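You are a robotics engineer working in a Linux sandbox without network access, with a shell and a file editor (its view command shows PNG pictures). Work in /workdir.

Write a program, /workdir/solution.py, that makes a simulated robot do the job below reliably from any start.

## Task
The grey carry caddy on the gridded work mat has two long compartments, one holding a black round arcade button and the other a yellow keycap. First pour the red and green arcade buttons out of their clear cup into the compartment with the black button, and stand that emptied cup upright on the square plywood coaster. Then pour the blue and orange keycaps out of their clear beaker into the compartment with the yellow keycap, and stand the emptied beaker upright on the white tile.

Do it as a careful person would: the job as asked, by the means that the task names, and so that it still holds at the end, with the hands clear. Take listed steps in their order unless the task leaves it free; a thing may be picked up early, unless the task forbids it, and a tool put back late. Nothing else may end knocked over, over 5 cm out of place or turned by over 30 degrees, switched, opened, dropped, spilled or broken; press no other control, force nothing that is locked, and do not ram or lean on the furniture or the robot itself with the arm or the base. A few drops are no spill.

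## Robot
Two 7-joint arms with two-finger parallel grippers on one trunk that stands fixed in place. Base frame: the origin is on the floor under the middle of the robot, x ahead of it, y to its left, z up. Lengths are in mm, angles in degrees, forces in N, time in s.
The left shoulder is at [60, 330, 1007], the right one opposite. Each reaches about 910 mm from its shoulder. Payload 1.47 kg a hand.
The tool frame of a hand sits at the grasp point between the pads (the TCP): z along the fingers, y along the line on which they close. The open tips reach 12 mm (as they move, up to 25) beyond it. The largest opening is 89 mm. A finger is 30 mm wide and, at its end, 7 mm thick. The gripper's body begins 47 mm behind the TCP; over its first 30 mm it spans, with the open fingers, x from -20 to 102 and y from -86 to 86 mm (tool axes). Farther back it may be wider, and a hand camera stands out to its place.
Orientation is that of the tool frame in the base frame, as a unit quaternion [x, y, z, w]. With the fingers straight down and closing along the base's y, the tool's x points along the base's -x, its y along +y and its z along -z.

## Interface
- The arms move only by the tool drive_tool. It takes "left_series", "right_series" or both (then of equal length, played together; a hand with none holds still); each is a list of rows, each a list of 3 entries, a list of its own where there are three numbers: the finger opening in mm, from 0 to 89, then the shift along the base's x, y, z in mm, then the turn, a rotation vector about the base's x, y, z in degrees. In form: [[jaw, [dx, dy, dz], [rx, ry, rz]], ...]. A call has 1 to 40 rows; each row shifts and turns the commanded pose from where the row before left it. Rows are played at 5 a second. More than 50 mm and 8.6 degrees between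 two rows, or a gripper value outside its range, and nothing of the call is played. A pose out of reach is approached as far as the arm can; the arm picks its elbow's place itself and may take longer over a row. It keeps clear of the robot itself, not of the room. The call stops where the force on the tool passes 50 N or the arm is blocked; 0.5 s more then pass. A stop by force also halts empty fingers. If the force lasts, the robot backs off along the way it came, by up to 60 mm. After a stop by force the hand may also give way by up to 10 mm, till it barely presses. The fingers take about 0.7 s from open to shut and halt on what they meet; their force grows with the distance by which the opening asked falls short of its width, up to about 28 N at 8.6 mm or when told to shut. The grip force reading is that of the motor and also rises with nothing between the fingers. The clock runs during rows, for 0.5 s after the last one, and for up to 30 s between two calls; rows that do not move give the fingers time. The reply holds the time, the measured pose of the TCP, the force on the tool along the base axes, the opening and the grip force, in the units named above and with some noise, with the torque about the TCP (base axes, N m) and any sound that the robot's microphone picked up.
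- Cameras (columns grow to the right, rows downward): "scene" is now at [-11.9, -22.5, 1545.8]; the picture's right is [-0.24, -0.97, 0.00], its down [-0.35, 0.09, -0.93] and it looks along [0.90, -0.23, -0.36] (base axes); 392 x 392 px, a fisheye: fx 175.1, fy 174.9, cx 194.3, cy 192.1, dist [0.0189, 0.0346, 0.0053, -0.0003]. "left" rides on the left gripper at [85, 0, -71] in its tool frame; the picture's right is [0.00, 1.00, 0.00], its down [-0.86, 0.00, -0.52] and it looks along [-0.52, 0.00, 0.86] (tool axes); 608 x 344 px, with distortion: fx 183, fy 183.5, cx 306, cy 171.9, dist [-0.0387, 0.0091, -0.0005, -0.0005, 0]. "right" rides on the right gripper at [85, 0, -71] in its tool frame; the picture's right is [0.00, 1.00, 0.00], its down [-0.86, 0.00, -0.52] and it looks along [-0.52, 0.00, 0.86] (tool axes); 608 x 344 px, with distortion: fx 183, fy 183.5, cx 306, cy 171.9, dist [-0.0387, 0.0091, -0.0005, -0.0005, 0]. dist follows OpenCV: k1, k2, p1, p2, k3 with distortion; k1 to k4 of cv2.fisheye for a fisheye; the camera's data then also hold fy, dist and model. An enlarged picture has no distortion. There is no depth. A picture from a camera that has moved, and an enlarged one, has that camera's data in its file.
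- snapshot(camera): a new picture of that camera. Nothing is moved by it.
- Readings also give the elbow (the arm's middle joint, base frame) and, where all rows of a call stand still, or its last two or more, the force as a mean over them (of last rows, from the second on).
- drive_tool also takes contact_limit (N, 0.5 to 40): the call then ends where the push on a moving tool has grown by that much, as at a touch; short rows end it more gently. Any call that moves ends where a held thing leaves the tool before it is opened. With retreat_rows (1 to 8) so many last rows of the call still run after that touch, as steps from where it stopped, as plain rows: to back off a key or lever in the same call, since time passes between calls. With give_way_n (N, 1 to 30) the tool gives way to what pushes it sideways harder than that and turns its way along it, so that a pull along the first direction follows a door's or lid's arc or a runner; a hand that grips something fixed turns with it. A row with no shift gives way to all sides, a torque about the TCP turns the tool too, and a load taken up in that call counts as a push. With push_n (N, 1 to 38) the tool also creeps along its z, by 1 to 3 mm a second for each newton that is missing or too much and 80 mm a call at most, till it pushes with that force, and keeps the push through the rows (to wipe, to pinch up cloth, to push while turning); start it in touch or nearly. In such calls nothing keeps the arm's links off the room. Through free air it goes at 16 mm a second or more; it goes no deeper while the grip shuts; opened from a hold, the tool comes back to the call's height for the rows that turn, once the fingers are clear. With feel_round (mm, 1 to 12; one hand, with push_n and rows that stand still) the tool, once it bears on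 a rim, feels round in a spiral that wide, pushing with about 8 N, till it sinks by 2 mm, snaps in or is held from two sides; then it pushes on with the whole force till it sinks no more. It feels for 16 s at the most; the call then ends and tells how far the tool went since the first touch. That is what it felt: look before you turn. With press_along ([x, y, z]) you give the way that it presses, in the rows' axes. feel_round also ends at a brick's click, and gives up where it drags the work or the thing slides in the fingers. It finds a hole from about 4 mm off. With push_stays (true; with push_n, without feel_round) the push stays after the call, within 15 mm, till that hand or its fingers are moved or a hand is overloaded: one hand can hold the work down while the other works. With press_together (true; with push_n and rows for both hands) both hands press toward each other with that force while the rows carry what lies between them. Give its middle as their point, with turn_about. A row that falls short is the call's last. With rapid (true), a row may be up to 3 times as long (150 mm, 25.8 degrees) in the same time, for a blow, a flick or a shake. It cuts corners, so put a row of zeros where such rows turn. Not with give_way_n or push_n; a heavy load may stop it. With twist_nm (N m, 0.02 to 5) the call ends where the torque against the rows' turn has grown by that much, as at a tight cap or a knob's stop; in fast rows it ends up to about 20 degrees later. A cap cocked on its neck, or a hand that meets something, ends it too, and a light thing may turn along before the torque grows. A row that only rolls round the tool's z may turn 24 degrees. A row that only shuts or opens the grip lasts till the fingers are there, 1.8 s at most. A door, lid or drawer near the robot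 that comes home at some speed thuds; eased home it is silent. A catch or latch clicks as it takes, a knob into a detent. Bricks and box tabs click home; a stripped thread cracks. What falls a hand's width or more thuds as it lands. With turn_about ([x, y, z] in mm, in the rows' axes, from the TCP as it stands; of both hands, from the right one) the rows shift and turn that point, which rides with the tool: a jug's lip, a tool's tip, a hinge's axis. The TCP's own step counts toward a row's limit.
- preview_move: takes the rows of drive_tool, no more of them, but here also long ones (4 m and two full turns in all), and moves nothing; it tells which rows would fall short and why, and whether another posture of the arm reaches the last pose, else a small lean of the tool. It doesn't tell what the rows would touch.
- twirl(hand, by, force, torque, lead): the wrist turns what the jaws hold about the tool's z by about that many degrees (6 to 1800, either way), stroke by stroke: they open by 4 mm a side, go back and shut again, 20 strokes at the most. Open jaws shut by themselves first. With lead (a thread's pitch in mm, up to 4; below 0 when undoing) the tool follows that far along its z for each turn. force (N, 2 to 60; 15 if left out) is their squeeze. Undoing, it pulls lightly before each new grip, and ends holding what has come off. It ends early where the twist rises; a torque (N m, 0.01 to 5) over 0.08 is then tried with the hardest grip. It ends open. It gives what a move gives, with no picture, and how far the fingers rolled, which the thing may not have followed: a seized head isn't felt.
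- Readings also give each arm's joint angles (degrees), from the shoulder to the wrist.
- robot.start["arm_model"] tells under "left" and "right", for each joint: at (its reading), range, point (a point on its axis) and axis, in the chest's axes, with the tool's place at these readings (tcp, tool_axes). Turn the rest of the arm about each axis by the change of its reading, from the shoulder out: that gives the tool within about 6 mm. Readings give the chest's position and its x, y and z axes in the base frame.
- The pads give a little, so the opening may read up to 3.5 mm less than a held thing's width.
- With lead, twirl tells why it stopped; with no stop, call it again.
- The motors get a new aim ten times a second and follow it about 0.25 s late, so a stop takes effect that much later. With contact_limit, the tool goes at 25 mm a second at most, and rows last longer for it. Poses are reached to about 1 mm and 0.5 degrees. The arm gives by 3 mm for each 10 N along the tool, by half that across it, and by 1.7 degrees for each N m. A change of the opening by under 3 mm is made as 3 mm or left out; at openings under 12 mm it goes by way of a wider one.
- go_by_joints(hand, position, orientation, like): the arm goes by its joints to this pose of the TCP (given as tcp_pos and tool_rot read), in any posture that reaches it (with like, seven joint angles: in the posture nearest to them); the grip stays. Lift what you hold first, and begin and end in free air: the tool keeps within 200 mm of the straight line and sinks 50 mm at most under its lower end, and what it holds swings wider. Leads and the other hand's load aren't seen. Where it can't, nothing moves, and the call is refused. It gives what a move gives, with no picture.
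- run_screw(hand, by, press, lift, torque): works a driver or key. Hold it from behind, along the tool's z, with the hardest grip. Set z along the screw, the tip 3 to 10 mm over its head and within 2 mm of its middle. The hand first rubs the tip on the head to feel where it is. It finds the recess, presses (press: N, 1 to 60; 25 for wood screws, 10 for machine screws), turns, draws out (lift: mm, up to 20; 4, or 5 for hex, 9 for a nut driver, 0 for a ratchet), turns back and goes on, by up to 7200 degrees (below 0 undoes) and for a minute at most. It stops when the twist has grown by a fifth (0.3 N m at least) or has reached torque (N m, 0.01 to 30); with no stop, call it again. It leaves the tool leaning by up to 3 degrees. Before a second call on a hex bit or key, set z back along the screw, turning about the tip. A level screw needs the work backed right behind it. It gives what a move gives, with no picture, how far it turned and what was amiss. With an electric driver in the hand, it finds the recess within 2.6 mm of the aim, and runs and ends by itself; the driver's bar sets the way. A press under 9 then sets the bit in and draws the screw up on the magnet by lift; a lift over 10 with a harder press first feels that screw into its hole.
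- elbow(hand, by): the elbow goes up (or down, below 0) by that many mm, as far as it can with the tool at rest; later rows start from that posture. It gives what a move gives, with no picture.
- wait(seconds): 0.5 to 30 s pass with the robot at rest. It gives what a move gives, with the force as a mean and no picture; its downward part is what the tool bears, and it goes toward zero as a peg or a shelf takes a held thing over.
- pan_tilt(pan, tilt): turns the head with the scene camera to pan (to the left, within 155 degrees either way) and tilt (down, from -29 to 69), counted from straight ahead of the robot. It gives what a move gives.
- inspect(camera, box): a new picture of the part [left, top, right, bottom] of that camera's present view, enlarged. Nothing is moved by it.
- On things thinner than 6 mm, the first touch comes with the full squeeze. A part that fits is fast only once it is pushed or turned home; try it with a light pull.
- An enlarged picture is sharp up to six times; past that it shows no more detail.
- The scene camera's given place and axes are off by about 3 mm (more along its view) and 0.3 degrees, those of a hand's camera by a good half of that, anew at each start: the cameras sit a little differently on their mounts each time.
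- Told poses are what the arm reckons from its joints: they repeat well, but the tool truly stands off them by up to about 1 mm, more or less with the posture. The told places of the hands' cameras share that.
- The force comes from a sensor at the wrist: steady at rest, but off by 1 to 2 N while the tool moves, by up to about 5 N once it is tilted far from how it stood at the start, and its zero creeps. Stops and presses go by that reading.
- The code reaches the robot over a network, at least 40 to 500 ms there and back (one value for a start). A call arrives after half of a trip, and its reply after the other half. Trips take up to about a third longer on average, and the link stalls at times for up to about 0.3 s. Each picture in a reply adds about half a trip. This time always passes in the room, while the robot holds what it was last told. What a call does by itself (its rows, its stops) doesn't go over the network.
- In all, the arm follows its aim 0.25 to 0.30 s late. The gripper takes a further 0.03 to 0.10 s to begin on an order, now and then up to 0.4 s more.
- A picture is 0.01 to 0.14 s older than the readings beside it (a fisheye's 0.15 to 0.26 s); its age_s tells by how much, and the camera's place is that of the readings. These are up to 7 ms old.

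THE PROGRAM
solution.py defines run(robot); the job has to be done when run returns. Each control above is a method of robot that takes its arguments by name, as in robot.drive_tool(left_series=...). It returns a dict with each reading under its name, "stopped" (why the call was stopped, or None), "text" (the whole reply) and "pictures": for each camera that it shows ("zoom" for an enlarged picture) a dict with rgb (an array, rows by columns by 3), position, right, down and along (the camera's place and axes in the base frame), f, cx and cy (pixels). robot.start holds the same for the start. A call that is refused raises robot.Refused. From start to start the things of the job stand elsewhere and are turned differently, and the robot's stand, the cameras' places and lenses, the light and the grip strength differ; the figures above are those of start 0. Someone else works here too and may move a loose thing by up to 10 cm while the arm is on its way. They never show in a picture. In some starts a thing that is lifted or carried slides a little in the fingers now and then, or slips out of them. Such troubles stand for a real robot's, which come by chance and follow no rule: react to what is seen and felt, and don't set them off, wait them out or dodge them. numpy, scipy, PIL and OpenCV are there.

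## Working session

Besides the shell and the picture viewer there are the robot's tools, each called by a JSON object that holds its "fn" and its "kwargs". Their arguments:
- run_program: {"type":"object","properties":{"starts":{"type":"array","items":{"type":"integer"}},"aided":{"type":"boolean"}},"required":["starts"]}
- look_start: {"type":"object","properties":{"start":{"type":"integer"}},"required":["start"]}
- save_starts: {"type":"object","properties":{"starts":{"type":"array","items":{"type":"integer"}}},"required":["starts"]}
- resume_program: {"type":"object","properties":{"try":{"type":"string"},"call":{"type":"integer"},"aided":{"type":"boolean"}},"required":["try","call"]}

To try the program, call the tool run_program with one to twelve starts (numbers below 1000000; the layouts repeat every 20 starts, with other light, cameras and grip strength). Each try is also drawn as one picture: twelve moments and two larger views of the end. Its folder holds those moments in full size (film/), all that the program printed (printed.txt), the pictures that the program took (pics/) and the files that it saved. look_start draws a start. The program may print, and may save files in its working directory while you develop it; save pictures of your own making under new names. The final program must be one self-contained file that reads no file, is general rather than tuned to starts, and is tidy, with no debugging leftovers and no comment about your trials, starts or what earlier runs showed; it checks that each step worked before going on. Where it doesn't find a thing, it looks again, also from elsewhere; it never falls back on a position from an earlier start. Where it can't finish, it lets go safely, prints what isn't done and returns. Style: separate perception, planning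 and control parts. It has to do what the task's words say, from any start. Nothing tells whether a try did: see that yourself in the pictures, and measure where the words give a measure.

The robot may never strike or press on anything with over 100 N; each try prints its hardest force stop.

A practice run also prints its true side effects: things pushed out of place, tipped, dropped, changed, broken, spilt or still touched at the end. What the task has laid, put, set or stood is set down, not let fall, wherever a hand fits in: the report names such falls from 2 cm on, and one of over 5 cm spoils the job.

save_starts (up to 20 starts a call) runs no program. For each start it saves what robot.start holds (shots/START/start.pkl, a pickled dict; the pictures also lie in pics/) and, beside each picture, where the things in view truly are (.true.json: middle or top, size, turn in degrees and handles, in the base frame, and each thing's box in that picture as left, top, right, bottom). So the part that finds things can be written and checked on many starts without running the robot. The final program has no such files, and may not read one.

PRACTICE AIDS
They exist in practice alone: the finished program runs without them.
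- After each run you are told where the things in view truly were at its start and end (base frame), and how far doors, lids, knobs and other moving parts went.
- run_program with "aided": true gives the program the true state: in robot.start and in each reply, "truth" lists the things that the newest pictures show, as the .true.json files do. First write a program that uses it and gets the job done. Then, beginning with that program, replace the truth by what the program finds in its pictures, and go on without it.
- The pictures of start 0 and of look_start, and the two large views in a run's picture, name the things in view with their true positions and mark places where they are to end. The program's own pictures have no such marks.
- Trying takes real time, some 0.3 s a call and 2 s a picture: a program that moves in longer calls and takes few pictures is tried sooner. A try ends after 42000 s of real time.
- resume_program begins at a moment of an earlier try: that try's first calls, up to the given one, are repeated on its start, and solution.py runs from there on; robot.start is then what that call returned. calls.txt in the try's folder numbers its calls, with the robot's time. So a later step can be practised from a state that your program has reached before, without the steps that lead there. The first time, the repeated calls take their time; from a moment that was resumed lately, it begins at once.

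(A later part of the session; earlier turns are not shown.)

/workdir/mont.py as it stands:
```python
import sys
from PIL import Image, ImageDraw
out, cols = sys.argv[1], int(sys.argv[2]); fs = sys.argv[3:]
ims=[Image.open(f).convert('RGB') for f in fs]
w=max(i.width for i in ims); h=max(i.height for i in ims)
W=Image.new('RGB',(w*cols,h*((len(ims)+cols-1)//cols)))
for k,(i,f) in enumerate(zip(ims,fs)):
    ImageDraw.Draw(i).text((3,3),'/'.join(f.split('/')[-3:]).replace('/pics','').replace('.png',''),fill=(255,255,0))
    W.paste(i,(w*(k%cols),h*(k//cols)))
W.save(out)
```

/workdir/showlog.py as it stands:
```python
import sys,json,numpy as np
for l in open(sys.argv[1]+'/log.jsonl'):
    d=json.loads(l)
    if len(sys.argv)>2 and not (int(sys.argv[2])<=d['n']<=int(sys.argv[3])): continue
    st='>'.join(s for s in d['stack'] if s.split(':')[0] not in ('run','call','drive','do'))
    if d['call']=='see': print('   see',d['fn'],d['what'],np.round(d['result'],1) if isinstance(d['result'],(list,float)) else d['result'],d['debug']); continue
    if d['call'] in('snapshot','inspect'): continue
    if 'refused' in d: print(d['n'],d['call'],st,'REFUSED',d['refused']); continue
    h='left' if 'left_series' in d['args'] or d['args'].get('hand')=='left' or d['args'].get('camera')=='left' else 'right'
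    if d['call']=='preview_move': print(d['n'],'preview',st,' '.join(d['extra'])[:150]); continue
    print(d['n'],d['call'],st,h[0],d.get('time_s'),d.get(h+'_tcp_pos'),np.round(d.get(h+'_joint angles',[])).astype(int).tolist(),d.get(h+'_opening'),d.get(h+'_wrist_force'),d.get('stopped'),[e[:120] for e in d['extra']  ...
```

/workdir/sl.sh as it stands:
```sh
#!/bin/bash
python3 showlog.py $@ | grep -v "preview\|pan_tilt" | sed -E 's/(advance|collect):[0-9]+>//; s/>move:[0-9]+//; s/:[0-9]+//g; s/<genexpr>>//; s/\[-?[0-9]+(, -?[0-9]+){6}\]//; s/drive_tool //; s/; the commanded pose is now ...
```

```bash
cd /workdir; ./sl.sh runs/043_start94 10 180 | grep -v "piece_ev\|wait" | cut -c1-170; ls runs/043_start94/pics | grep zoom.png | tr '\n' ' '
```

```text
10 survey>follow r 136.0 [500.1, -380.3, 1202.1]  88.7 [-0.4, -0.3, 0.2]
   see find_table [] 811.0 {}
   see find_caddy [] [ 700. -184.  811.    0.] {'score': 0.40973401069641113}
   see find_pad ['coaster'] [ 529.5 -468.   816. ] {'score': [0.67, 0.39, 0.19, 0.47, 0.7]}
   see find_filled ['beaker'] [668.  77. 811.] {'score': [1.0, 0.29]}
   see find_pad ['tile'] [561.5 155.  818. ] {'score': [0.67, 0.69, 0.67, 0.68, 0.61]}
   see find_black_side [] -1 {'score': -0.86}
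17 pick_up>retrieve>find_loose>search_compartment>look_into>follow r 165.7 [547.9, -228.2, 1109.4]  88.7 [0.0, -0.8, 0.4]
21 pick_up>retrieve>find_loose>search_compartment>look_into>park r 168.3 [548.1, -228.0, 1141.2]  88.7 [0.3, -0.6, -0.1]
22 go_by_joints pick_up>retrieve>find_loose>search_compartment>look_into>park>go_by_joints r 171.1 [500.2, -380.2, 1202.3]  88.7 [0.1, -0.3, 0.2]
24 pick_up>retrieve>find_loose>search_compartment>look_into>follow r 177.8 [629.0, -245.7, 1120.3]  88.7 [0.3, -0.2, 0.0]
28 pick_up>retrieve>find_loose>search_compartment>look_into>park r 180.5 [628.9, -245.8, 1142.4]  88.7 [0.0, -0.4, 0.3]
29 go_by_joints pick_up>retrieve>find_loose>search_compartment>look_into>park>go_by_joints r 183.8 [499.9, -379.9, 1201.8]  88.7 [-0.2, -0.2, 0.0]
   see find_in_compartment ['cup', -1] [ 706.  -286.7  858.7] {'parts': [[0.5299999713897705, 0.4300000071525574, 0.28999999165534973, 0.6600000262260437]], 'score': [1.0
30 pick_up>retrieve>rescue>centre_wrist>follow r 197.8 [500.3, -380.6, 1202.0]  88.7 [0.0, -0.2, 0.2]
32 pick_up>retrieve>rescue>follow r 203.3 [706.2, -249.0, 1011.1]  88.7 [-0.1, 0.2, 0.2]
33 pick_up>retrieve>rescue>feel_way>follow r 209.9 [707.9, -249.9, 864.6]  88.7 [-0.1, 0.2, 0.5]
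34 pick_up>retrieve>rescue>grip>set_jaw r 211.6 [707.9, -250.1, 864.8]  68.8 [0.2, 0.3, 0.6]
35 pick_up>retrieve>rescue>follow r 213.4 [708.0, -250.0, 931.7]  53.9 [-0.3, 0.4, 0.5] stopped in row 7 (right hand): the held thing left the tool []
36 recover>withdraw>let_go>set_jaw r 215.1 [707.6, -250.1, 931.2]  88.7 [-0.1, 0.3, 0.2]
37 recover>withdraw>let_go r 217.1 [707.0, -265.0, 1036.1]  88.7 [-0.1, 0.2, 0.4]
38 recover>withdraw>park r 218.3 [706.0, -264.9, 1076.3]  88.7 [0.0, 0.2, 0.3] None ['right hand out of reach, approached as far as the arm can: row 2 (row 2: the arm is 
39 go_by_joints recover>withdraw>park>go_by_joints r 220.7 [499.8, -380.5, 1202.5]  88.7 [0.0, 0.3, 0.4]
   see find_caddy [] [ 700. -184.  811.    0.] {'score': 0.5175151079893112}
46 pick_up>retrieve>find_loose>search_compartment>look_into>follow r 233.6 [547.6, -228.9, 1109.3]  88.7 [0.2, -0.4, 0.1]
50 pick_up>retrieve>find_loose>search_compartment>look_into>park r 236.2 [548.0, -229.3, 1141.9]  88.7 [0.4, -0.7, -0.1]
51 go_by_joints pick_up>retrieve>find_loose>search_compartment>look_into>park>go_by_joints r 239.1 [499.9, -380.8, 1202.4]  88.7 [0.1, 0.5, 0.2]
53 pick_up>retrieve>find_loose>search_compartment>look_into>follow r 245.7 [629.0, -243.1, 1121.2]  88.7 [0.4, -0.1, 0.0]
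57 pick_up>retrieve>find_loose>search_compartment>look_into>park r 248.2 [628.9, -243.3, 1140.7]  88.7 [0.3, 0.0, 0.3]
58 go_by_joints pick_up>retrieve>find_loose>search_compartment>look_into>park>go_by_joints r 251.5 [499.9, -380.8, 1201.8]  88.7 [0.0, 0.3, 0.4]
   see find_in_compartment ['cup', -1] [ 653.3 -290.6  858.7] {'parts': [[0.36000001430511475, 0.44999998807907104, 0.20000000298023224, 0.6800000071525574]], 'score': [1
59 pick_up>retrieve>rescue>centre_wrist>follow r 264.1 [500.0, -380.3, 1202.1]  88.7 [0.3, -0.1, 0.2]
61 pick_up>retrieve>rescue>follow r 269.5 [645.8, -249.4, 1012.2]  88.7 [0.1, 0.7, 0.1]
62 pick_up>retrieve>rescue>feel_way>follow r 276.1 [645.7, -248.4, 863.2]  88.7 [0.0, 0.6, 0.1]
63 pick_up>retrieve>rescue>grip>set_jaw r 277.8 [645.6, -248.5, 863.6]  70.4 [-0.4, 0.7, 0.6]
64 pick_up>retrieve>rescue>follow r 281.4 [645.2, -249.8, 1011.7]  69.1 [0.2, 0.5, -0.2]
66 pick_up>retrieve>rescue>withdraw>put_back>follow r 285.2 [655.3, -462.0, 897.0]  69.1 [-0.6, 0.5, -0.3]
67 pick_up>retrieve>rescue>withdraw>put_back>set_down r 289.5 [655.5, -462.0, 864.7]  69.1 [-0.7, 0.4, 0.3] stopped in row 18 (right hand): the force on the tool changed 
68 pick_up>retrieve>rescue>withdraw>put_back>set_down>let_go>set_jaw r 291.0 [655.6, -462.2, 864.7]  88.7 [-0.6, 0.2, 0.3]
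69 pick_up>retrieve>rescue>withdraw>put_back>set_down>let_go r 293.2 [646.9, -496.5, 964.0]  88.7 [-0.4, 0.4, 0.0]
70 pick_up>retrieve>rescue>withdraw>park r 295.1 [646.5, -496.1, 1125.9]  88.7 [-0.5, 0.0, -0.2] None ['right hand out of reach, approached as far as the arm can: row 6 (
71 go_by_joints pick_up>retrieve>rescue>withdraw>park>go_by_joints r 297.4 [499.4, -379.5, 1202.0]  88.7 [0.1, 0.1, 0.0]
73 pick_up>retrieve>find_loose>search_bench>close_views>follow r 299.8 [599.9, -443.7, 1025.2]  88.7 [0.3, -0.3, 0.2]
78 pick_up>retrieve>find_loose>search_bench>close_views>follow r 303.1 [641.5, -442.8, 1031.8]  88.7 [0.5, 0.0, -0.4]
83 pick_up>retrieve>find_loose>search_bench>close_views>follow r 307.5 [606.3, -404.9, 1018.4]  88.7 [1.4, 0.0, 0.2]
88 pick_up>retrieve>find_loose>search_bench>close_views>follow r 314.0 [580.9, -498.8, 1013.3]  88.7 [-0.4, 0.1, 0.0]
   see find_standing ['cup'] None {'score': [1.0, 0.18], 'each': [0.15000000596046448, 0.44999998807907104, 0.05999999865889549, 0.07999999821186066]}
   see find_lying ['cup'] [ 651.2 -486.8  843. ] {'parts': [[0.6299999952316284, 0.5400000214576721, 0.28999999165534973, 0.46000000834465027]], 'score': [1.0, 0.48], 'bo
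93 pick_up>retrieve>find_loose>search_bench>close_views>follow r 348.9 [596.3, -414.9, 1018.6]  88.7 [0.6, -0.1, 0.2]
98 pick_up>retrieve>find_loose>search_bench>close_views>follow r 352.2 [638.9, -414.8, 1029.2]  88.7 [0.7, -0.3, 0.8]
103 pick_up>retrieve>find_loose>search_bench>close_views>follow r 357.2 [609.8, -391.8, 1018.4]  88.7 [0.8, 0.3, 0.1]
108 pick_up>retrieve>find_loose>search_bench>close_views>follow r 363.7 [586.3, -485.7, 1013.0]  88.7 [-0.5, -0.1, 0.3]
   see find_lying ['cup'] [ 651.2 -486.8  843. ] {'parts': [[0.6399999856948853, 0.550000011920929, 0.25999999046325684, 0.44999998807907104]], 'score': [1.0, 0.46], 'bot
112 pick_up>retrieve>park r 375.6 [586.0, -486.5, 1141.1]  88.7 [0.2, -0.7, 0.1]
113 go_by_joints pick_up>retrieve>park>go_by_joints r 378.7 [500.4, -380.3, 1202.5]  88.7 [0.3, 0.3, 0.3]
114 pick_up>retrieve>rescue>centre_wrist>follow r 384.3 [499.9, -380.2, 1202.4]  88.7 [-0.1, -0.1, 0.2]
116 pick_up>retrieve>rescue>follow r 391.5 [661.0, -439.6, 958.3]  88.7 [0.5, 0.3, 0.2]
117 pick_up>retrieve>rescue>feel_way>follow r 396.3 [664.1, -429.3, 856.1]  88.7 [0.0, 0.2, 0.3]
118 pick_up>retrieve>rescue>grip>set_jaw r 397.8 [664.2, -429.3, 856.2]  73.5 [0.3, 0.2, 0.8]
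119 pick_up>retrieve>rescue>follow r 399.7 [663.5, -429.2, 916.2]  73.5 [0.1, 0.3, -0.1]
121 pick_up>retrieve>rescue>withdraw>put_back>follow r 404.1 [652.4, -464.9, 941.3]  73.5 [-1.9, -0.9, 0.6]
123 pick_up>retrieve>rescue>withdraw>put_back>follow r 407.0 [651.2, -463.5, 914.4]  73.5 [-1.2, -1.0, 0.8]
124 pick_up>retrieve>rescue>withdraw>put_back>set_down r 412.4 [650.9, -462.7, 872.1]  73.5 [-1.5, -1.3, 1.5] stopped in row 24 (right hand): the force on the tool change
125 pick_up>retrieve>rescue>withdraw>put_back>set_down>let_go>set_jaw r 413.8 [650.9, -462.7, 872.1]  88.7 [-1.4, -1.2, 1.0]
126 pick_up>retrieve>rescue>withdraw>put_back>set_down>let_go r 416.1 [580.3, -540.4, 872.2]  88.7 [-1.7, -1.4, 1.5]
127 pick_up>retrieve>rescue>withdraw>park r 418.6 [580.3, -541.0, 1142.4]  88.7 [-1.6, -1.3, 0.8]
128 go_by_joints pick_up>retrieve>rescue>withdraw>park>go_by_joints r 424.6 [500.0, -380.2, 1202.2]  88.7 [0.1, 0.1, 0.6]
130 pick_up>retrieve>find_loose>search_bench>close_views>follow r 427.2 [600.0, -443.0, 1024.1]  88.7 [0.4, -0.5, -0.1]
135 pick_up>retrieve>find_loose>search_bench>close_views>follow r 430.5 [641.9, -443.0, 1032.0]  88.7 [0.9, 0.1, 0.4]
140 pick_up>retrieve>find_loose>search_bench>close_views>follow r 434.9 [606.6, -404.1, 1018.6]  88.7 [1.1, 0.0, 0.6]
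145 pick_up>retrieve>find_loose>search_bench>close_views>follow r 441.5 [578.9, -498.2, 1012.1]  88.7 [-0.7, -0.4, 0.4]
   see find_standing ['cup'] [ 657. -459.  811.] {'score': [1.0, 0.57], 'each': [0.5699999928474426, 0.6200000047683716, 0.5299999713897705, 0.550000011920929]}
149 pick_up>retrieve>park r 447.0 [578.7, -499.2, 1142.5]  88.7 [-0.5, -0.9, 0.0]
150 go_by_joints pick_up>retrieve>park>go_by_joints r 450.2 [500.2, -380.7, 1202.7]  88.7 [0.2, -0.1, 0.5]
152 pick_up>approach>follow r 454.5 [587.7, -494.3, 949.0]  88.7 [-0.9, -0.9, 0.5]
   see find_standing ['cup'] [ 657. -458.  811.] {'score': [1.0, 0.49], 'each': [0.49000000953674316]}
155 pick_up>approach>feel_way>follow r 459.3 [618.5, -479.0, 914.0]  88.7 [-1.0, -0.6, 0.3]
   see find_standing ['cup'] [ 656. -458.  811.] {'score': [1.0, 0.47], 'each': [0.4699999988079071]}
158 pick_up>approach>feel_way>follow r 463.7 [652.5, -459.6, 875.2]  88.7 [-0.8, -1.0, 0.3]
   see find_standing ['cup'] [ 659. -457.  811.] {'score': [1.0, 0.41], 'each': [0.4099999964237213]}
161 pick_up>grip>set_jaw r 466.9 [652.3, -460.1, 874.2]  73.5 [-0.5, -1.3, 0.6]
162 pick_up>follow r 468.6 [652.8, -459.5, 914.9]  73.5 [-0.4, -1.0, -0.1]
   see find_hold ['cup'] [42.2  0.  43.7] {'score': 0.49, 'change': [-1.0, 0.0, -4.0, 1.0]}
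166 stand>hover_over>follow r 474.6 [526.8, -468.7, 920.6]  73.5 [-0.8, -1.1, -0.2]
   see find_hold ['cup'] [41.1  1.  45.8] {'score': 0.45, 'change': [-1.0, 1.0, -3.0, -0.5]}
   see find_pad ['coaster'] [ 530.5 -465.5  816. ] {'score': [0.62]}
169 stand>hover_over>follow r 478.6 [528.3, -467.5, 921.8]  73.5 [-0.8, -0.8, -0.4]
170 stand>set_down r 484.0 [528.4, -467.8, 879.4]  73.5 [-1.1, -1.1, 0.8] stopped in row 24 (right hand): the force on the tool changed by as much as was asked; the comma
171 stand>set_down>let_go>set_jaw r 485.5 [528.3, -467.5, 879.2]  88.3 [-0.9, -0.9, 0.4]
172 stand>set_down>let_go r 487.7 [460.2, -496.9, 953.9]  88.3 [-0.5, -0.5, 0.6]
   see find_pad ['coaster'] [ 530.5 -465.5  816. ] {'score': [0.4]}
   see find_standing ['cup'] [ 534.5 -465.5  816. ] {'score': [1.0, 0.42], 'each': [0.41999998688697815]}
175 park r 491.6 [460.5, -497.0, 1143.2]  88.3 [-0.3, -1.1, 0.0]
176 go_by_joints park>go_by_joints r 493.2 [500.5, -379.7, 1202.5]  88.3 [0.2, 0.1, 0.1]
088_zoom.png 094_zoom.png 103_zoom.png 121_zoom.png 129_zoom.png 137_zoom.png 160_zoom.png 165_zoom.png 170_zoom.png 176_zoom.png 182_zoom.png 187_zoom.png 192_zoom.png 198_zoom.png 223_zoom.png 228_zoom.png 233_zoom.png 238_zoom.png 
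```

```bash
cd /workdir; ls runs/043_start94/pics | grep png | sed -n 1,60p | tr '\n' ' '; sed -n 86,95p runs/043_start94/calls.txt
```

```text
074_left.png 077_left.png 081_right.png 084_right.png 088_zoom.png 093_right.png 094_zoom.png 102_right.png 103_zoom.png 121_zoom.png 122_left.png 123_right.png 128_right.png 129_zoom.png 136_right.png 137_zoom.png 159_right.png 160_zoom.png 164_right.png 165_zoom.png 169_right.png 170_zoom.png 175_right.png 176_zoom.png 181_right.png 182_zoom.png 186_right.png 187_zoom.png 191_right.png 192_zoom.png 197_right.png 198_zoom.png 222_right.png 223_zoom.png 227_right.png 228_zoom.png 232_right.png 233_zoom.png 237_right.png 238_zoom.png 245_right.png 248_right.png 251_right.png 255_right.png 260_right.png 266_right.png 86 197.8 s drive_tool
87 199.3 s preview_move
88 203.3 s drive_tool
89 209.9 s drive_tool
90 211.6 s drive_tool
91 213.4 s drive_tool
92 215.1 s drive_tool
93 217.1 s drive_tool
94 218.3 s drive_tool
95 220.7 s go_by_joints
```

```bash
cd /workdir; P=runs/043_start94/pics; python3 mont.py view/a.png 2 $P/094_zoom.png $P/103_zoom.png $P/129_zoom.png $P/137_zoom.png
```

```text
(no output)
```

View /workdir/view/a.png

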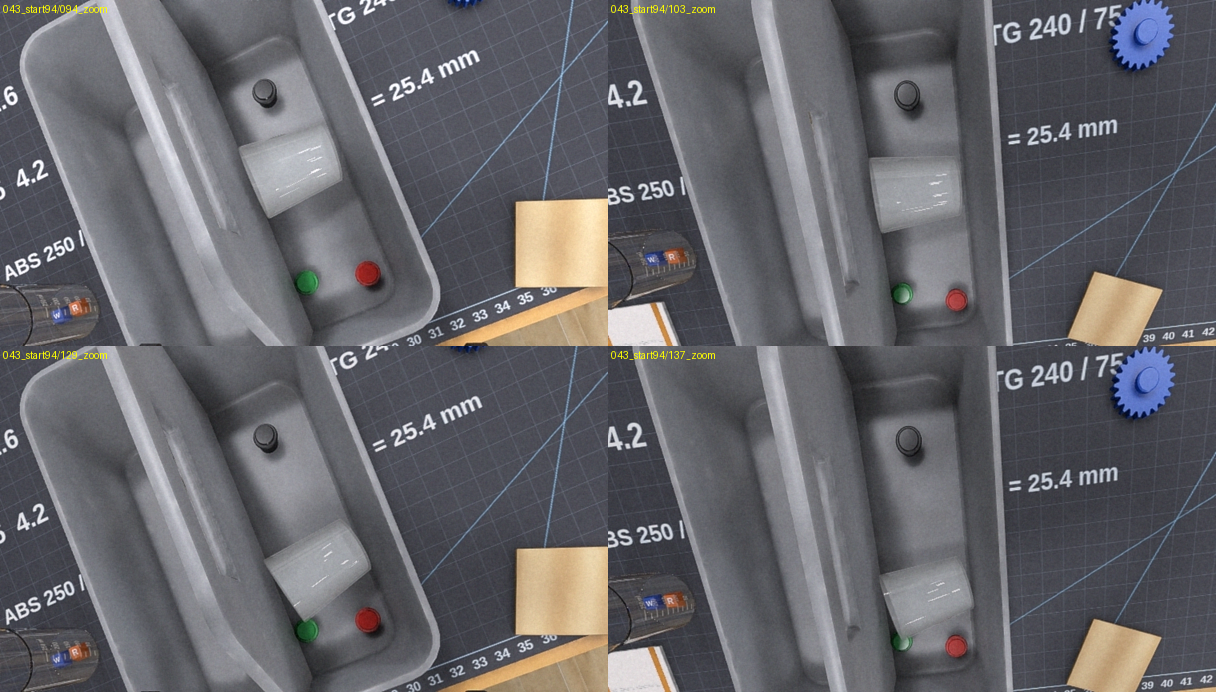

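{"fn": "resume_program", "kwargs": {"try": "040_start130", "call": 56}}

```text
start 130: the program ran to its end; ended at 423 s after 147 calls; force stops 0; side effects: none; picture: runs/044_start130/film.png
truly, at the start (base frame, mm): empty measuring cup middle [655.0, -347.0, 856.0], turned -90.0 degrees; caddy top [700.0, -126.0, 817.0], turned 0.0 degrees; arcade button middle [655.0, -334.0, 827.0], turned -90.0 degrees; arcade button middle [655.0, -360.0, 827.0], turned -90.0 degrees; plywood coaster middle [521.0, -449.0, 815.0], turned 30.0 degrees; lab beaker middle [668.0, 193.0, 860.0], turned 0.0 degrees; caddy top [700.0, -9.0, 817.0], turned 0.0 degrees; transfer tile middle [569.0, 356.0, 816.0], turned 5.0 degrees
truly, at the end (base frame, mm): empty measuring cup middle [522.0, -453.0, 861.0], turned 126.0 degrees; caddy top [700.0, -126.0, 817.0], turned 0.0 degrees; plywood coaster middle [521.0, -449.0, 815.0], turned 30.0 degrees; lab beaker middle [668.0, 193.0, 860.0], turned 0.0 degrees; caddy top [700.0, -9.0, 817.0], turned 0.0 degrees; transfer tile middle [569.0, 356.0, 816.0], turned 5.0 degrees
truly, parts that move: wide cabinet first drawer slides from 0 (shut) to 317 (open) mm: 0 at the start, 0 to 0 on the way, 0 at the end
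STRAY [-94. -82.  52.] az 176 slope 22 24 paths
  best [-86. -66.  60.] [-0.36  0.16 -0.92] [-0.92  0.06  0.38]
Not done: pouring the beaker into the compartment with the yellow piece.
Not done: standing the beaker on the tile.
```

```bash
cd /workdir; ./sl.sh runs/044_start130 29 60 | grep -v "piece_ev\|wait" | cut -c1-170; grep -c "def to_fish_out" solution.py
```

```text
29 go_by_joints pick_up>retrieve>find_loose>search_compartment>look_into>park>go_by_joints r 186.7 [500.3, -380.1, 1201.9]  88.9 [-0.2, -0.2, 0.3]
   see find_in_compartment ['cup', -1] [ 642.8 -154.2  849.3] {'parts': [[0.699999988079071, 0.4099999964237213, 0.5899999737739563, 0.3400000035762787]], 'score': [1.0, 
30 pick_up>retrieve>rescue>centre_wrist>follow r 198.9 [500.3, -380.0, 1201.6]  88.9 [0.0, -0.4, 0.4]
32 pick_up>retrieve>rescue>follow r 203.3 [608.9, -134.9, 1021.9]  88.9 [-0.1, -0.2, -1.0]
33 pick_up>retrieve>rescue>feel_way>follow r 210.6 [611.6, -135.6, 874.8]  88.9 [0.1, -0.2, -0.2]
34 pick_up>retrieve>rescue>grip>set_jaw r 212.1 [611.2, -136.1, 874.8]  85.1 [0.5, -1.0, 1.2]
35 pick_up>retrieve>rescue>follow r 215.8 [608.1, -135.9, 1021.1]  85.1 [0.1, -0.2, -1.1]
37 pick_up>retrieve>rescue>withdraw>put_back>follow r 219.6 [657.8, -327.4, 896.5]  85.1 [-0.3, -0.5, -0.3]
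38 pick_up>retrieve>rescue>withdraw>put_back>set_down r 224.5 [658.5, -327.5, 860.4]  85.1 [-0.3, -0.5, -0.1] stopped in row 21 (right hand): the force on the tool change
39 pick_up>retrieve>rescue>withdraw>put_back>set_down>let_go>set_jaw r 226.0 [658.6, -327.5, 860.4]  88.9 [-0.2, -0.6, -0.3]
40 pick_up>retrieve>rescue>withdraw>put_back>set_down>let_go r 228.1 [668.6, -328.8, 964.0]  88.9 [-0.1, -0.6, -0.5]
41 pick_up>retrieve>rescue>withdraw>park r 230.0 [667.7, -328.3, 1087.5]  88.9 [-0.4, -0.2, 0.0] None ['right hand out of reach, approached as far as the arm can: row 5 (
42 go_by_joints pick_up>retrieve>rescue>withdraw>park>go_by_joints r 232.2 [499.7, -379.6, 1201.7]  88.9 [0.1, -0.2, 0.3]
44 pick_up>retrieve>find_loose>search_bench>close_views>follow r 234.8 [596.2, -338.8, 1027.5]  88.9 [0.0, -0.5, 1.0]
49 pick_up>retrieve>find_loose>search_bench>close_views>follow r 238.4 [636.5, -331.4, 1034.5]  88.9 [-0.2, -0.4, 0.0]
54 pick_up>retrieve>find_loose>search_bench>close_views>follow r 244.7 [594.9, -301.6, 1020.7]  88.9 [0.0, -0.6, 0.6]
59 pick_up>retrieve>find_loose>search_bench>close_views>follow r 250.0 [591.3, -383.4, 1021.4]  88.9 [-0.2, -0.3, 0.6]
1
```

{"fn": "resume_program", "kwargs": {"try": "033_start14", "call": 41}}

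```text
start 14: the program ran to its end; ended at 464 s after 147 calls; force stops 0; side effects: none; picture: runs/045_start14/film.png
truly, at the start (base frame, mm): empty measuring cup middle [655.0, -463.0, 856.0], turned -90.0 degrees; caddy top [700.0, -242.0, 817.0], turned 0.0 degrees; arcade button middle [655.0, -450.0, 827.0], turned -90.0 degrees; arcade button middle [655.0, -476.0, 827.0], turned -90.0 degrees; plywood coaster middle [528.0, -465.0, 815.0], turned 158.0 degrees; lab beaker middle [668.0, 77.0, 860.0], turned 0.0 degrees; caddy top [700.0, -125.0, 817.0], turned 0.0 degrees; transfer tile middle [565.0, 153.0, 816.0], turned 91.0 degrees
truly, at the end (base frame, mm): empty measuring cup middle [532.0, -466.0, 861.0], turned 101.0 degrees; caddy top [700.0, -242.0, 817.0], turned 0.0 degrees; plywood coaster middle [528.0, -465.0, 815.0], turned 158.0 degrees; lab beaker middle [668.0, 77.0, 860.0], turned 0.0 degrees; caddy top [700.0, -125.0, 817.0], turned 0.0 degrees; transfer tile middle [565.0, 153.0, 816.0], turned 91.0 degrees; carry caddy middle [700.0, -183.0, 918.0], turned 0.0 degrees
truly, parts that move: end cabinet first drawer slides from 0 (shut) to 383 (open) mm: 0 at the start, 0 to 0 on the way, 0 at the end; wide cabinet first drawer slides from 0 (shut) to 317 (open) mm: 0 at the start, 0 to 0 on the way, 0 at the end
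STRAY [-64. -78.  40.] az 174 slope 6 32 paths
  best [-59. -66.  50.] [-0.09  0.15 -0.98] [-0.99  0.1   0.11]
Not done: pouring the beaker into the compartment with the yellow piece.
Not done: standing the beaker on the tile.
```

{"fn": "resume_program", "kwargs": {"try": "033_start3", "call": 41}}

```text
start 3: the program ran to its end; ended at 390 s after 125 calls; force stops 0; side effects: measuring cup tipped; measuring cup was dropped, not set down; picture: runs/046_start3/film.png
truly, at the start (base frame, mm): empty measuring cup middle [653.0, -230.0, 856.0], turned -90.0 degrees; caddy top [698.0, -9.0, 817.0], turned 0.0 degrees; arcade button middle [653.0, -217.0, 827.0], turned -90.0 degrees; arcade button middle [653.0, -243.0, 827.0], turned -90.0 degrees; plywood coaster middle [531.0, -299.0, 815.0], turned -72.0 degrees; lab beaker middle [666.0, 310.0, 860.0], turned 0.0 degrees; caddy top [698.0, 108.0, 817.0], turned 0.0 degrees; transfer tile middle [588.0, 446.0, 816.0], turned 132.0 degrees
truly, at the end (base frame, mm): empty measuring cup middle [663.0, -23.0, 851.0], turned -86.0 degrees; caddy top [698.0, -9.0, 817.0], turned 0.0 degrees; plywood coaster middle [531.0, -299.0, 815.0], turned -72.0 degrees; lab beaker middle [666.0, 310.0, 860.0], turned 0.0 degrees; caddy top [698.0, 108.0, 817.0], turned 0.0 degrees; transfer tile middle [588.0, 446.0, 816.0], turned 132.0 degrees
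truly, parts that move: wide cabinet first drawer slides from 0 (shut) to 317 (open) mm: 0 at the start, 0 to 0 on the way, 0 at the end
STRAY [-24. -70.  40.] az 170 slope 6 16 paths
  best [-19. -66.  50.] [-0.08  0.16 -0.98] [-0.98  0.17  0.11]
Trying again, because the cup is no longer between the fingers.
gave up the cup is seen neither on the bench nor in its compartment
```

{"fn": "resume_program", "kwargs": {"try": "033_start6", "call": 41}}

```text
start 6: the program ran to its end; ended at 399 s after 149 calls; force stops 0; side effects: none; picture: runs/047_start6/film.png
truly, at the start (base frame, mm): empty measuring cup middle [575.0, -280.0, 856.0], turned -90.0 degrees; caddy top [620.0, -59.0, 817.0], turned 0.0 degrees; arcade button middle [575.0, -267.0, 827.0], turned -90.0 degrees; arcade button middle [575.0, -293.0, 827.0], turned -90.0 degrees; plywood coaster middle [444.0, -316.0, 815.0], turned -170.0 degrees; lab beaker middle [588.0, 260.0, 860.0], turned 0.0 degrees; caddy top [620.0, 58.0, 817.0], turned 0.0 degrees; transfer tile middle [448.0, 249.0, 816.0], turned -168.0 degrees
truly, at the end (base frame, mm): empty measuring cup middle [444.0, -318.0, 861.0], turned 164.0 degrees; caddy top [620.0, -59.0, 817.0], turned 0.0 degrees; arcade button middle [522.0, -32.0, 827.0], turned 166.0 degrees; plywood coaster middle [444.0, -316.0, 815.0], turned -170.0 degrees; lab beaker middle [588.0, 260.0, 860.0], turned 0.0 degrees; caddy top [620.0, 58.0, 817.0], turned 0.0 degrees; transfer tile middle [448.0, 249.0, 816.0], turned -168.0 degrees
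truly, parts that move: wide cabinet first drawer slides from 0 (shut) to 317 (open) mm: 0 at the start, 0 to 0 on the way, 0 at the end
STRAY [-82. -72.  40.] az -178 slope 6 32 paths
  best [-78. -65.  50.] [-0.11  0.14 -0.98] [-0.99 -0.03  0.11]
Trying again, because the cup is no longer between the fingers.
Not done: pouring the beaker into the compartment with the yellow piece.
Not done: standing the beaker on the tile.
```

{"fn": "resume_program", "kwargs": {"try": "033_start9", "call": 41}}

```text
start 9: the program ran to its end; ended at 429 s after 147 calls; force stops 0; side effects: none; picture: runs/048_start9/film.png
truly, at the start (base frame, mm): empty measuring cup middle [705.0, -276.0, 856.0], turned -90.0 degrees; caddy top [750.0, -55.0, 817.0], turned 0.0 degrees; arcade button middle [705.0, -263.0, 827.0], turned -90.0 degrees; arcade button middle [705.0, -289.0, 827.0], turned -90.0 degrees; plywood coaster middle [576.0, -388.0, 815.0], turned 160.0 degrees; lab beaker middle [718.0, 264.0, 860.0], turned 0.0 degrees; caddy top [750.0, 62.0, 817.0], turned 0.0 degrees; transfer tile middle [570.0, 273.0, 816.0], turned 1.0 degrees
truly, at the end (base frame, mm): empty measuring cup middle [579.0, -387.0, 861.0], turned 112.0 degrees; caddy top [750.0, -55.0, 817.0], turned 0.0 degrees; plywood coaster middle [576.0, -388.0, 815.0], turned 160.0 degrees; lab beaker middle [718.0, 264.0, 860.0], turned 0.0 degrees; caddy top [750.0, 62.0, 817.0], turned 0.0 degrees; transfer tile middle [570.0, 273.0, 816.0], turned 1.0 degrees
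truly, parts that move: wide cabinet first drawer slides from 0 (shut) to 317 (open) mm: 0 at the start, 0 to 0 on the way, 0 at the end
STRAY [-86. -59.  40.] az 166 slope 6 16 paths
  best [-83. -66.  50.] [-0.07  0.16 -0.98] [-0.96  0.24  0.11]
Not done: pouring the beaker into the compartment with the yellow piece.
Not done: standing the beaker on the tile.
```

{"fn": "resume_program", "kwargs": {"try": "024_start74", "call": 39}}

```text
start 74: the program ran to its end; ended at 379 s after 147 calls; force stops 0; side effects: none; picture: runs/049_start74/film.png
truly, at the start (base frame, mm): empty measuring cup middle [655.0, -463.0, 856.0], turned -90.0 degrees; caddy top [700.0, -242.0, 817.0], turned 0.0 degrees; arcade button middle [655.0, -450.0, 827.0], turned -90.0 degrees; arcade button middle [655.0, -476.0, 827.0], turned -90.0 degrees; plywood coaster middle [528.0, -465.0, 815.0], turned 158.0 degrees; lab beaker middle [668.0, 77.0, 860.0], turned 0.0 degrees; caddy top [700.0, -125.0, 817.0], turned 0.0 degrees; transfer tile middle [565.0, 153.0, 816.0], turned 91.0 degrees
truly, at the end (base frame, mm): empty measuring cup middle [530.0, -464.0, 861.0], turned 77.0 degrees; caddy top [700.0, -242.0, 817.0], turned 0.0 degrees; arcade button middle [585.0, -220.0, 827.0], turned -66.0 degrees; arcade button middle [574.0, -201.0, 827.0], turned 10.0 degrees; plywood coaster middle [528.0, -465.0, 815.0], turned 158.0 degrees; lab beaker middle [668.0, 77.0, 860.0], turned 0.0 degrees; caddy top [700.0, -125.0, 817.0], turned 0.0 degrees; transfer tile middle [565.0, 153.0, 816.0], turned 91.0 degrees; carry caddy middle [700.0, -183.0, 918.0], turned 0.0 degrees
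truly, parts that move: end cabinet first drawer slides from 0 (shut) to 383 (open) mm: 0 at the start, 0 to 0 on the way, 0 at the end; wide cabinet first drawer slides from 0 (shut) to 317 (open) mm: 0 at the start, 0 to 0 on the way, 0 at the end
STRAY [-64. -68.  40.] az -168 slope 6 32 paths
  best [-61. -64.  50.] [-0.13  0.11 -0.98] [-0.97 -0.21  0.11]
Not done: pouring the beaker into the compartment with the yellow piece.
Not done: standing the beaker on the tile.
```

```bash
cd /workdir; ./sl.sh runs/046_start3 29 60 | grep -v "piece_ev\|wait\|look_into" | cut -c1-170; grep find_in_comp runs/046_start3/log.jsonl | grep '"see"' | cut -c1-520; echo; ./sl.sh runs/047_start6 29 70 | grep -v "piece_ev\|wait\|look_into" | cut -c1-170 | head -24; ls runs/046_start3/pics | grep zoom.png | tr '\n' ' '
```

```text
   see find_in_compartment ['cup', -1] [711.6 -30.8 847. ] {'parts': [[0.7799999713897705, 0.4300000071525574, 0.28999999165534973, 0.2800000011920929]], 'score': [1.0, 0
30 pick_up>retrieve>rescue>centre_wrist>follow r 187.8 [500.1, -379.9, 1202.0]  88.4 [0.3, 0.0, 0.3]
32 pick_up>retrieve>rescue>follow r 192.8 [671.7, -20.6, 1010.4]  88.4 [0.2, -0.2, 0.3]
33 pick_up>retrieve>rescue>feel_way>follow r 200.7 [673.8, -19.2, 860.2]  88.4 [0.2, 0.2, 0.1]
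34 pick_up>retrieve>rescue>grip>set_jaw r 202.1 [674.8, -19.3, 861.0]  86.1 [-1.2, -0.2, 3.6]
35 pick_up>retrieve>rescue>follow r 204.8 [672.3, -19.2, 971.3]  68.4 [0.7, 0.2, 1.0] stopped in row 12 (right hand): the held thing left the tool []
36 recover>withdraw>let_go>set_jaw r 206.2 [672.3, -19.5, 971.0]  88.4 [0.3, 0.0, 0.4]
37 recover>withdraw>let_go r 208.3 [657.8, -46.6, 1071.6]  88.4 [0.6, 0.2, 0.1]
38 recover>withdraw>park r 209.5 [658.1, -46.5, 1140.7]  88.4 [0.3, 0.2, 0.1]
39 go_by_joints recover>withdraw>park>go_by_joints r 211.2 [499.3, -380.9, 1201.6]  88.4 [0.1, 0.1, 0.2]
   see find_caddy [] [694.  46. 811.   0.] {'score': 0.5922501236200333}
   see find_in_compartment ['cup', -1] None {'parts': [[0.25999999046325684, 0.3700000047683716, 0.09000000357627869, 0.550000011920929]], 'score': [1.0, 0.34], 'both': [
60 pick_up>retrieve>find_loose>search_bench>close_views>follow r 257.4 [656.8, -48.5, 1024.2]  88.4 [0.3, 0.1, 0.3]
{"n": 29, "call": "see", "fn": "find_in_compartment", "what": ["cup", -1], "result": [711.6216680095124, -30.83902305216742, 847.0250147770424], "debug": {"parts": [[0.7799999713897705, 0.4300000071525574, 0.28999999165534973, 0.2800000011920929]], "score": [1.0, 0.38], "both": [0.38, 0.25], "az": [170.0, 0.0], "standing": [0.36000001430511475, 0.07000000029802322]}, "stack": [], "args": {}}
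{"n": 58, "call": "see", "fn": "find_in_compartment", "what": ["cup", -1], "result": null, "debug": {"parts": [[0.25999999046325684, 0.3700000047683716, 0.09000000357627869, 0.550000011920929]], "score": [1.0, 0.34], "both": [0.34, 0.33], "az": [94.0, -8.0], "standing": [0.2199999988079071, 0.20000000298023224]}, "stack": [], "args": {}}

   see find_in_compartment ['cup', -1] [577.7 -73.  848. ] {'parts': [[0.7200000286102295, 0.46000000834465027, 0.4099999964237213, 0.4399999976158142]], 'score': [1.0, 0
30 pick_up>retrieve>rescue>centre_wrist>follow r 180.4 [500.0, -379.1, 1202.0]  88.8 [-0.1, 0.5, 0.0]
32 pick_up>retrieve>rescue>follow r 184.7 [536.4, -67.3, 1010.2]  88.8 [0.2, -0.2, -0.1]
33 pick_up>retrieve>rescue>feel_way>follow r 191.8 [540.1, -67.9, 861.2]  88.8 [0.3, -0.1, -0.3]
34 pick_up>retrieve>rescue>grip>set_jaw r 193.2 [540.3, -67.9, 861.6]  85.6 [0.5, 0.3, 0.6]
35 pick_up>retrieve>rescue>follow r 196.9 [535.9, -67.7, 1009.8]  85.6 [0.2, 0.5, -1.0]
37 pick_up>retrieve>rescue>withdraw>put_back>follow r 200.4 [576.7, -267.8, 896.6]  85.6 [-0.2, 0.4, -0.2]
38 pick_up>retrieve>rescue>withdraw>put_back>set_down r 205.5 [576.6, -267.3, 856.2]  85.6 [0.1, 0.3, 0.3] stopped in row 23 (right hand): the force on the tool changed b
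39 pick_up>retrieve>rescue>withdraw>put_back>set_down>let_go>set_jaw r 206.9 [576.6, -267.3, 856.2]  88.8 [0.2, 0.5, -0.1]
40 pick_up>retrieve>rescue>withdraw>put_back>set_down>let_go r 208.9 [587.6, -266.1, 960.8]  88.8 [0.1, 0.0, -0.1]
41 pick_up>retrieve>rescue>withdraw>park r 211.0 [587.6, -266.4, 1141.1]  88.8 [0.4, 0.0, -0.5]
42 go_by_joints pick_up>retrieve>rescue>withdraw>park>go_by_joints r 213.0 [499.8, -379.7, 1201.9]  88.8 [-0.4, 0.6, -0.1]
44 pick_up>retrieve>find_loose>search_bench>close_views>follow r 215.4 [525.0, -295.1, 1027.4]  88.8 [-0.7, 0.5, -0.1]
49 pick_up>retrieve>find_loose>search_bench>close_views>follow r 218.4 [555.0, -266.3, 1032.6]  88.8 [-0.2, 0.6, -0.2]
54 pick_up>retrieve>find_loose>search_bench>close_views>follow r 222.3 [510.7, -241.2, 1019.3]  88.8 [-0.8, 0.9, 0.1]
59 pick_up>retrieve>find_loose>search_bench>close_views>follow r 228.7 [512.1, -336.5, 1014.1]  88.8 [0.0, 0.9, -0.3]
   see find_standing ['cup'] None {'score': [1.0, 0.19], 'each': [0.18000000715255737, 0.12999999523162842, 0.3199999928474426, 0.14000000059604645]}
   see find_lying ['cup'] [ 616.7 -275.6  840. ] {'parts': [[0.6000000238418579, 0.6600000262260437, 0.44999998807907104, 0.3400000035762787]], 'score': [1.0, 0.45], 'bot
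64 pick_up>retrieve>find_loose>search_bench>close_views>follow r 259.9 [527.2, -296.6, 1021.2]  88.8 [-0.5, 0.6, -0.7]
69 pick_up>retrieve>find_loose>search_bench>close_views>follow r 263.0 [556.3, -266.9, 1029.3]  88.8 [-0.8, 0.3, 0.1]
071_zoom.png 078_zoom.png 086_zoom.png 104_zoom.png 112_zoom.png 120_zoom.png 128_zoom.png 133_zoom.png 140_zoom.png 145_zoom.png 151_zoom.png 156_zoom.png 161_zoom.png 167_zoom.png 173_zoom.png 178_zoom.png 183_zoom.png 188_zoom.png 
```

```bash
cd /workdir; P=runs/046_start3/pics; python3 mont.py view/a.png 2 $P/078_zoom.png $P/086_zoom.png $P/112_zoom.png $P/120_zoom.png; ./sl.sh runs/047_start6 70 149 | grep -v "piece_ev\|wait\|look_into\|close_views\|park" | cut -c1-170 | head -24
```

```text
   see find_lying ['cup'] [ 615.2 -275.6  842. ] {'parts': [[0.5699999928474426, 0.6100000143051147, 0.5099999904632568, 0.3499999940395355]], 'score': [1.0, 0.46], 'both
85 pick_up>retrieve>rescue>centre_wrist>follow r 296.0 [500.0, -379.6, 1201.9]  88.8 [-0.7, 0.2, -0.6]
87 pick_up>retrieve>rescue>follow r 302.9 [485.5, -285.2, 934.0]  88.8 [-1.2, 1.6, 0.2]
88 pick_up>retrieve>rescue>feel_way>follow r 307.7 [551.8, -279.7, 853.7]  88.8 [-1.0, 1.4, 0.7]
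89 pick_up>retrieve>rescue>grip>set_jaw r 309.1 [551.7, -279.8, 854.3]  74.8 [-0.7, 0.8, 2.1]
90 pick_up>retrieve>rescue>follow r 311.0 [551.7, -279.4, 911.8]  74.8 [-1.1, 1.3, -0.5]
92 pick_up>retrieve>rescue>withdraw>put_back>follow r 316.0 [563.7, -278.7, 936.6]  58.0 [-0.3, 0.8, -0.1] stopped in row 21 (right hand): the held thing left the tool []
93 recover>withdraw>let_go>set_jaw r 317.5 [563.6, -278.8, 936.6]  88.8 [-0.4, 0.8, -0.2]
94 recover>withdraw>let_go r 319.7 [511.5, -314.1, 1020.7]  88.8 [0.0, 1.1, -0.4]
   see find_caddy [] [618.  -2. 812.   0.] {'score': 0.7003986686468124}
   see find_standing ['cup'] [ 605.1 -292.6  812. ] {'score': [1.0, 0.59], 'each': [0.5699999928474426, 0.6100000143051147, 0.6000000238418579, 0.5899999737739563]}
125 pick_up>approach>follow r 361.2 [547.8, -348.3, 949.7]  88.8 [-0.6, 1.0, -0.1]
   see find_standing ['cup'] [ 604.1 -291.6  812. ] {'score': [1.0, 0.52], 'each': [0.5199999809265137]}
128 pick_up>approach>feel_way>follow r 365.3 [573.4, -321.4, 915.1]  88.8 [-0.6, 1.2, 0.3]
   see find_standing ['cup'] [ 604.1 -291.6  812. ] {'score': [1.0, 0.38], 'each': [0.3799999952316284]}
131 pick_up>approach>feel_way>follow r 369.5 [601.0, -293.7, 876.3]  88.8 [-0.6, 0.8, 0.0]
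   see find_standing ['cup'] [ 603.1 -292.6  812. ] {'score': [1.0, 0.42], 'each': [0.41999998688697815]}
134 pick_up>grip>set_jaw r 372.5 [601.2, -294.4, 877.0]  73.6 [0.1, 0.2, 1.2]
135 pick_up>follow r 374.1 [601.2, -294.1, 916.3]  73.6 [-0.5, 0.9, -0.5]
   see find_hold ['cup'] [45.4  1.  48.4] {'score': 0.49, 'change': [3.0, 1.0, 0.0, 0.0]}
139 stand>hover_over>follow r 380.5 [438.8, -319.4, 927.5]  73.6 [-0.4, 1.3, -0.4]
   see find_hold ['cup'] [44.6  1.  47.1] {'score': 0.42, 'change': [0.0, 1.0, 1.0, 3.0]}
   see find_pad ['coaster'] [ 440.  -317.5  817. ] {'score': [0.62]}
142 stand>hover_over>follow r 384.0 [437.1, -321.9, 926.2]  73.6 [-0.7, 1.2, -0.3]
```

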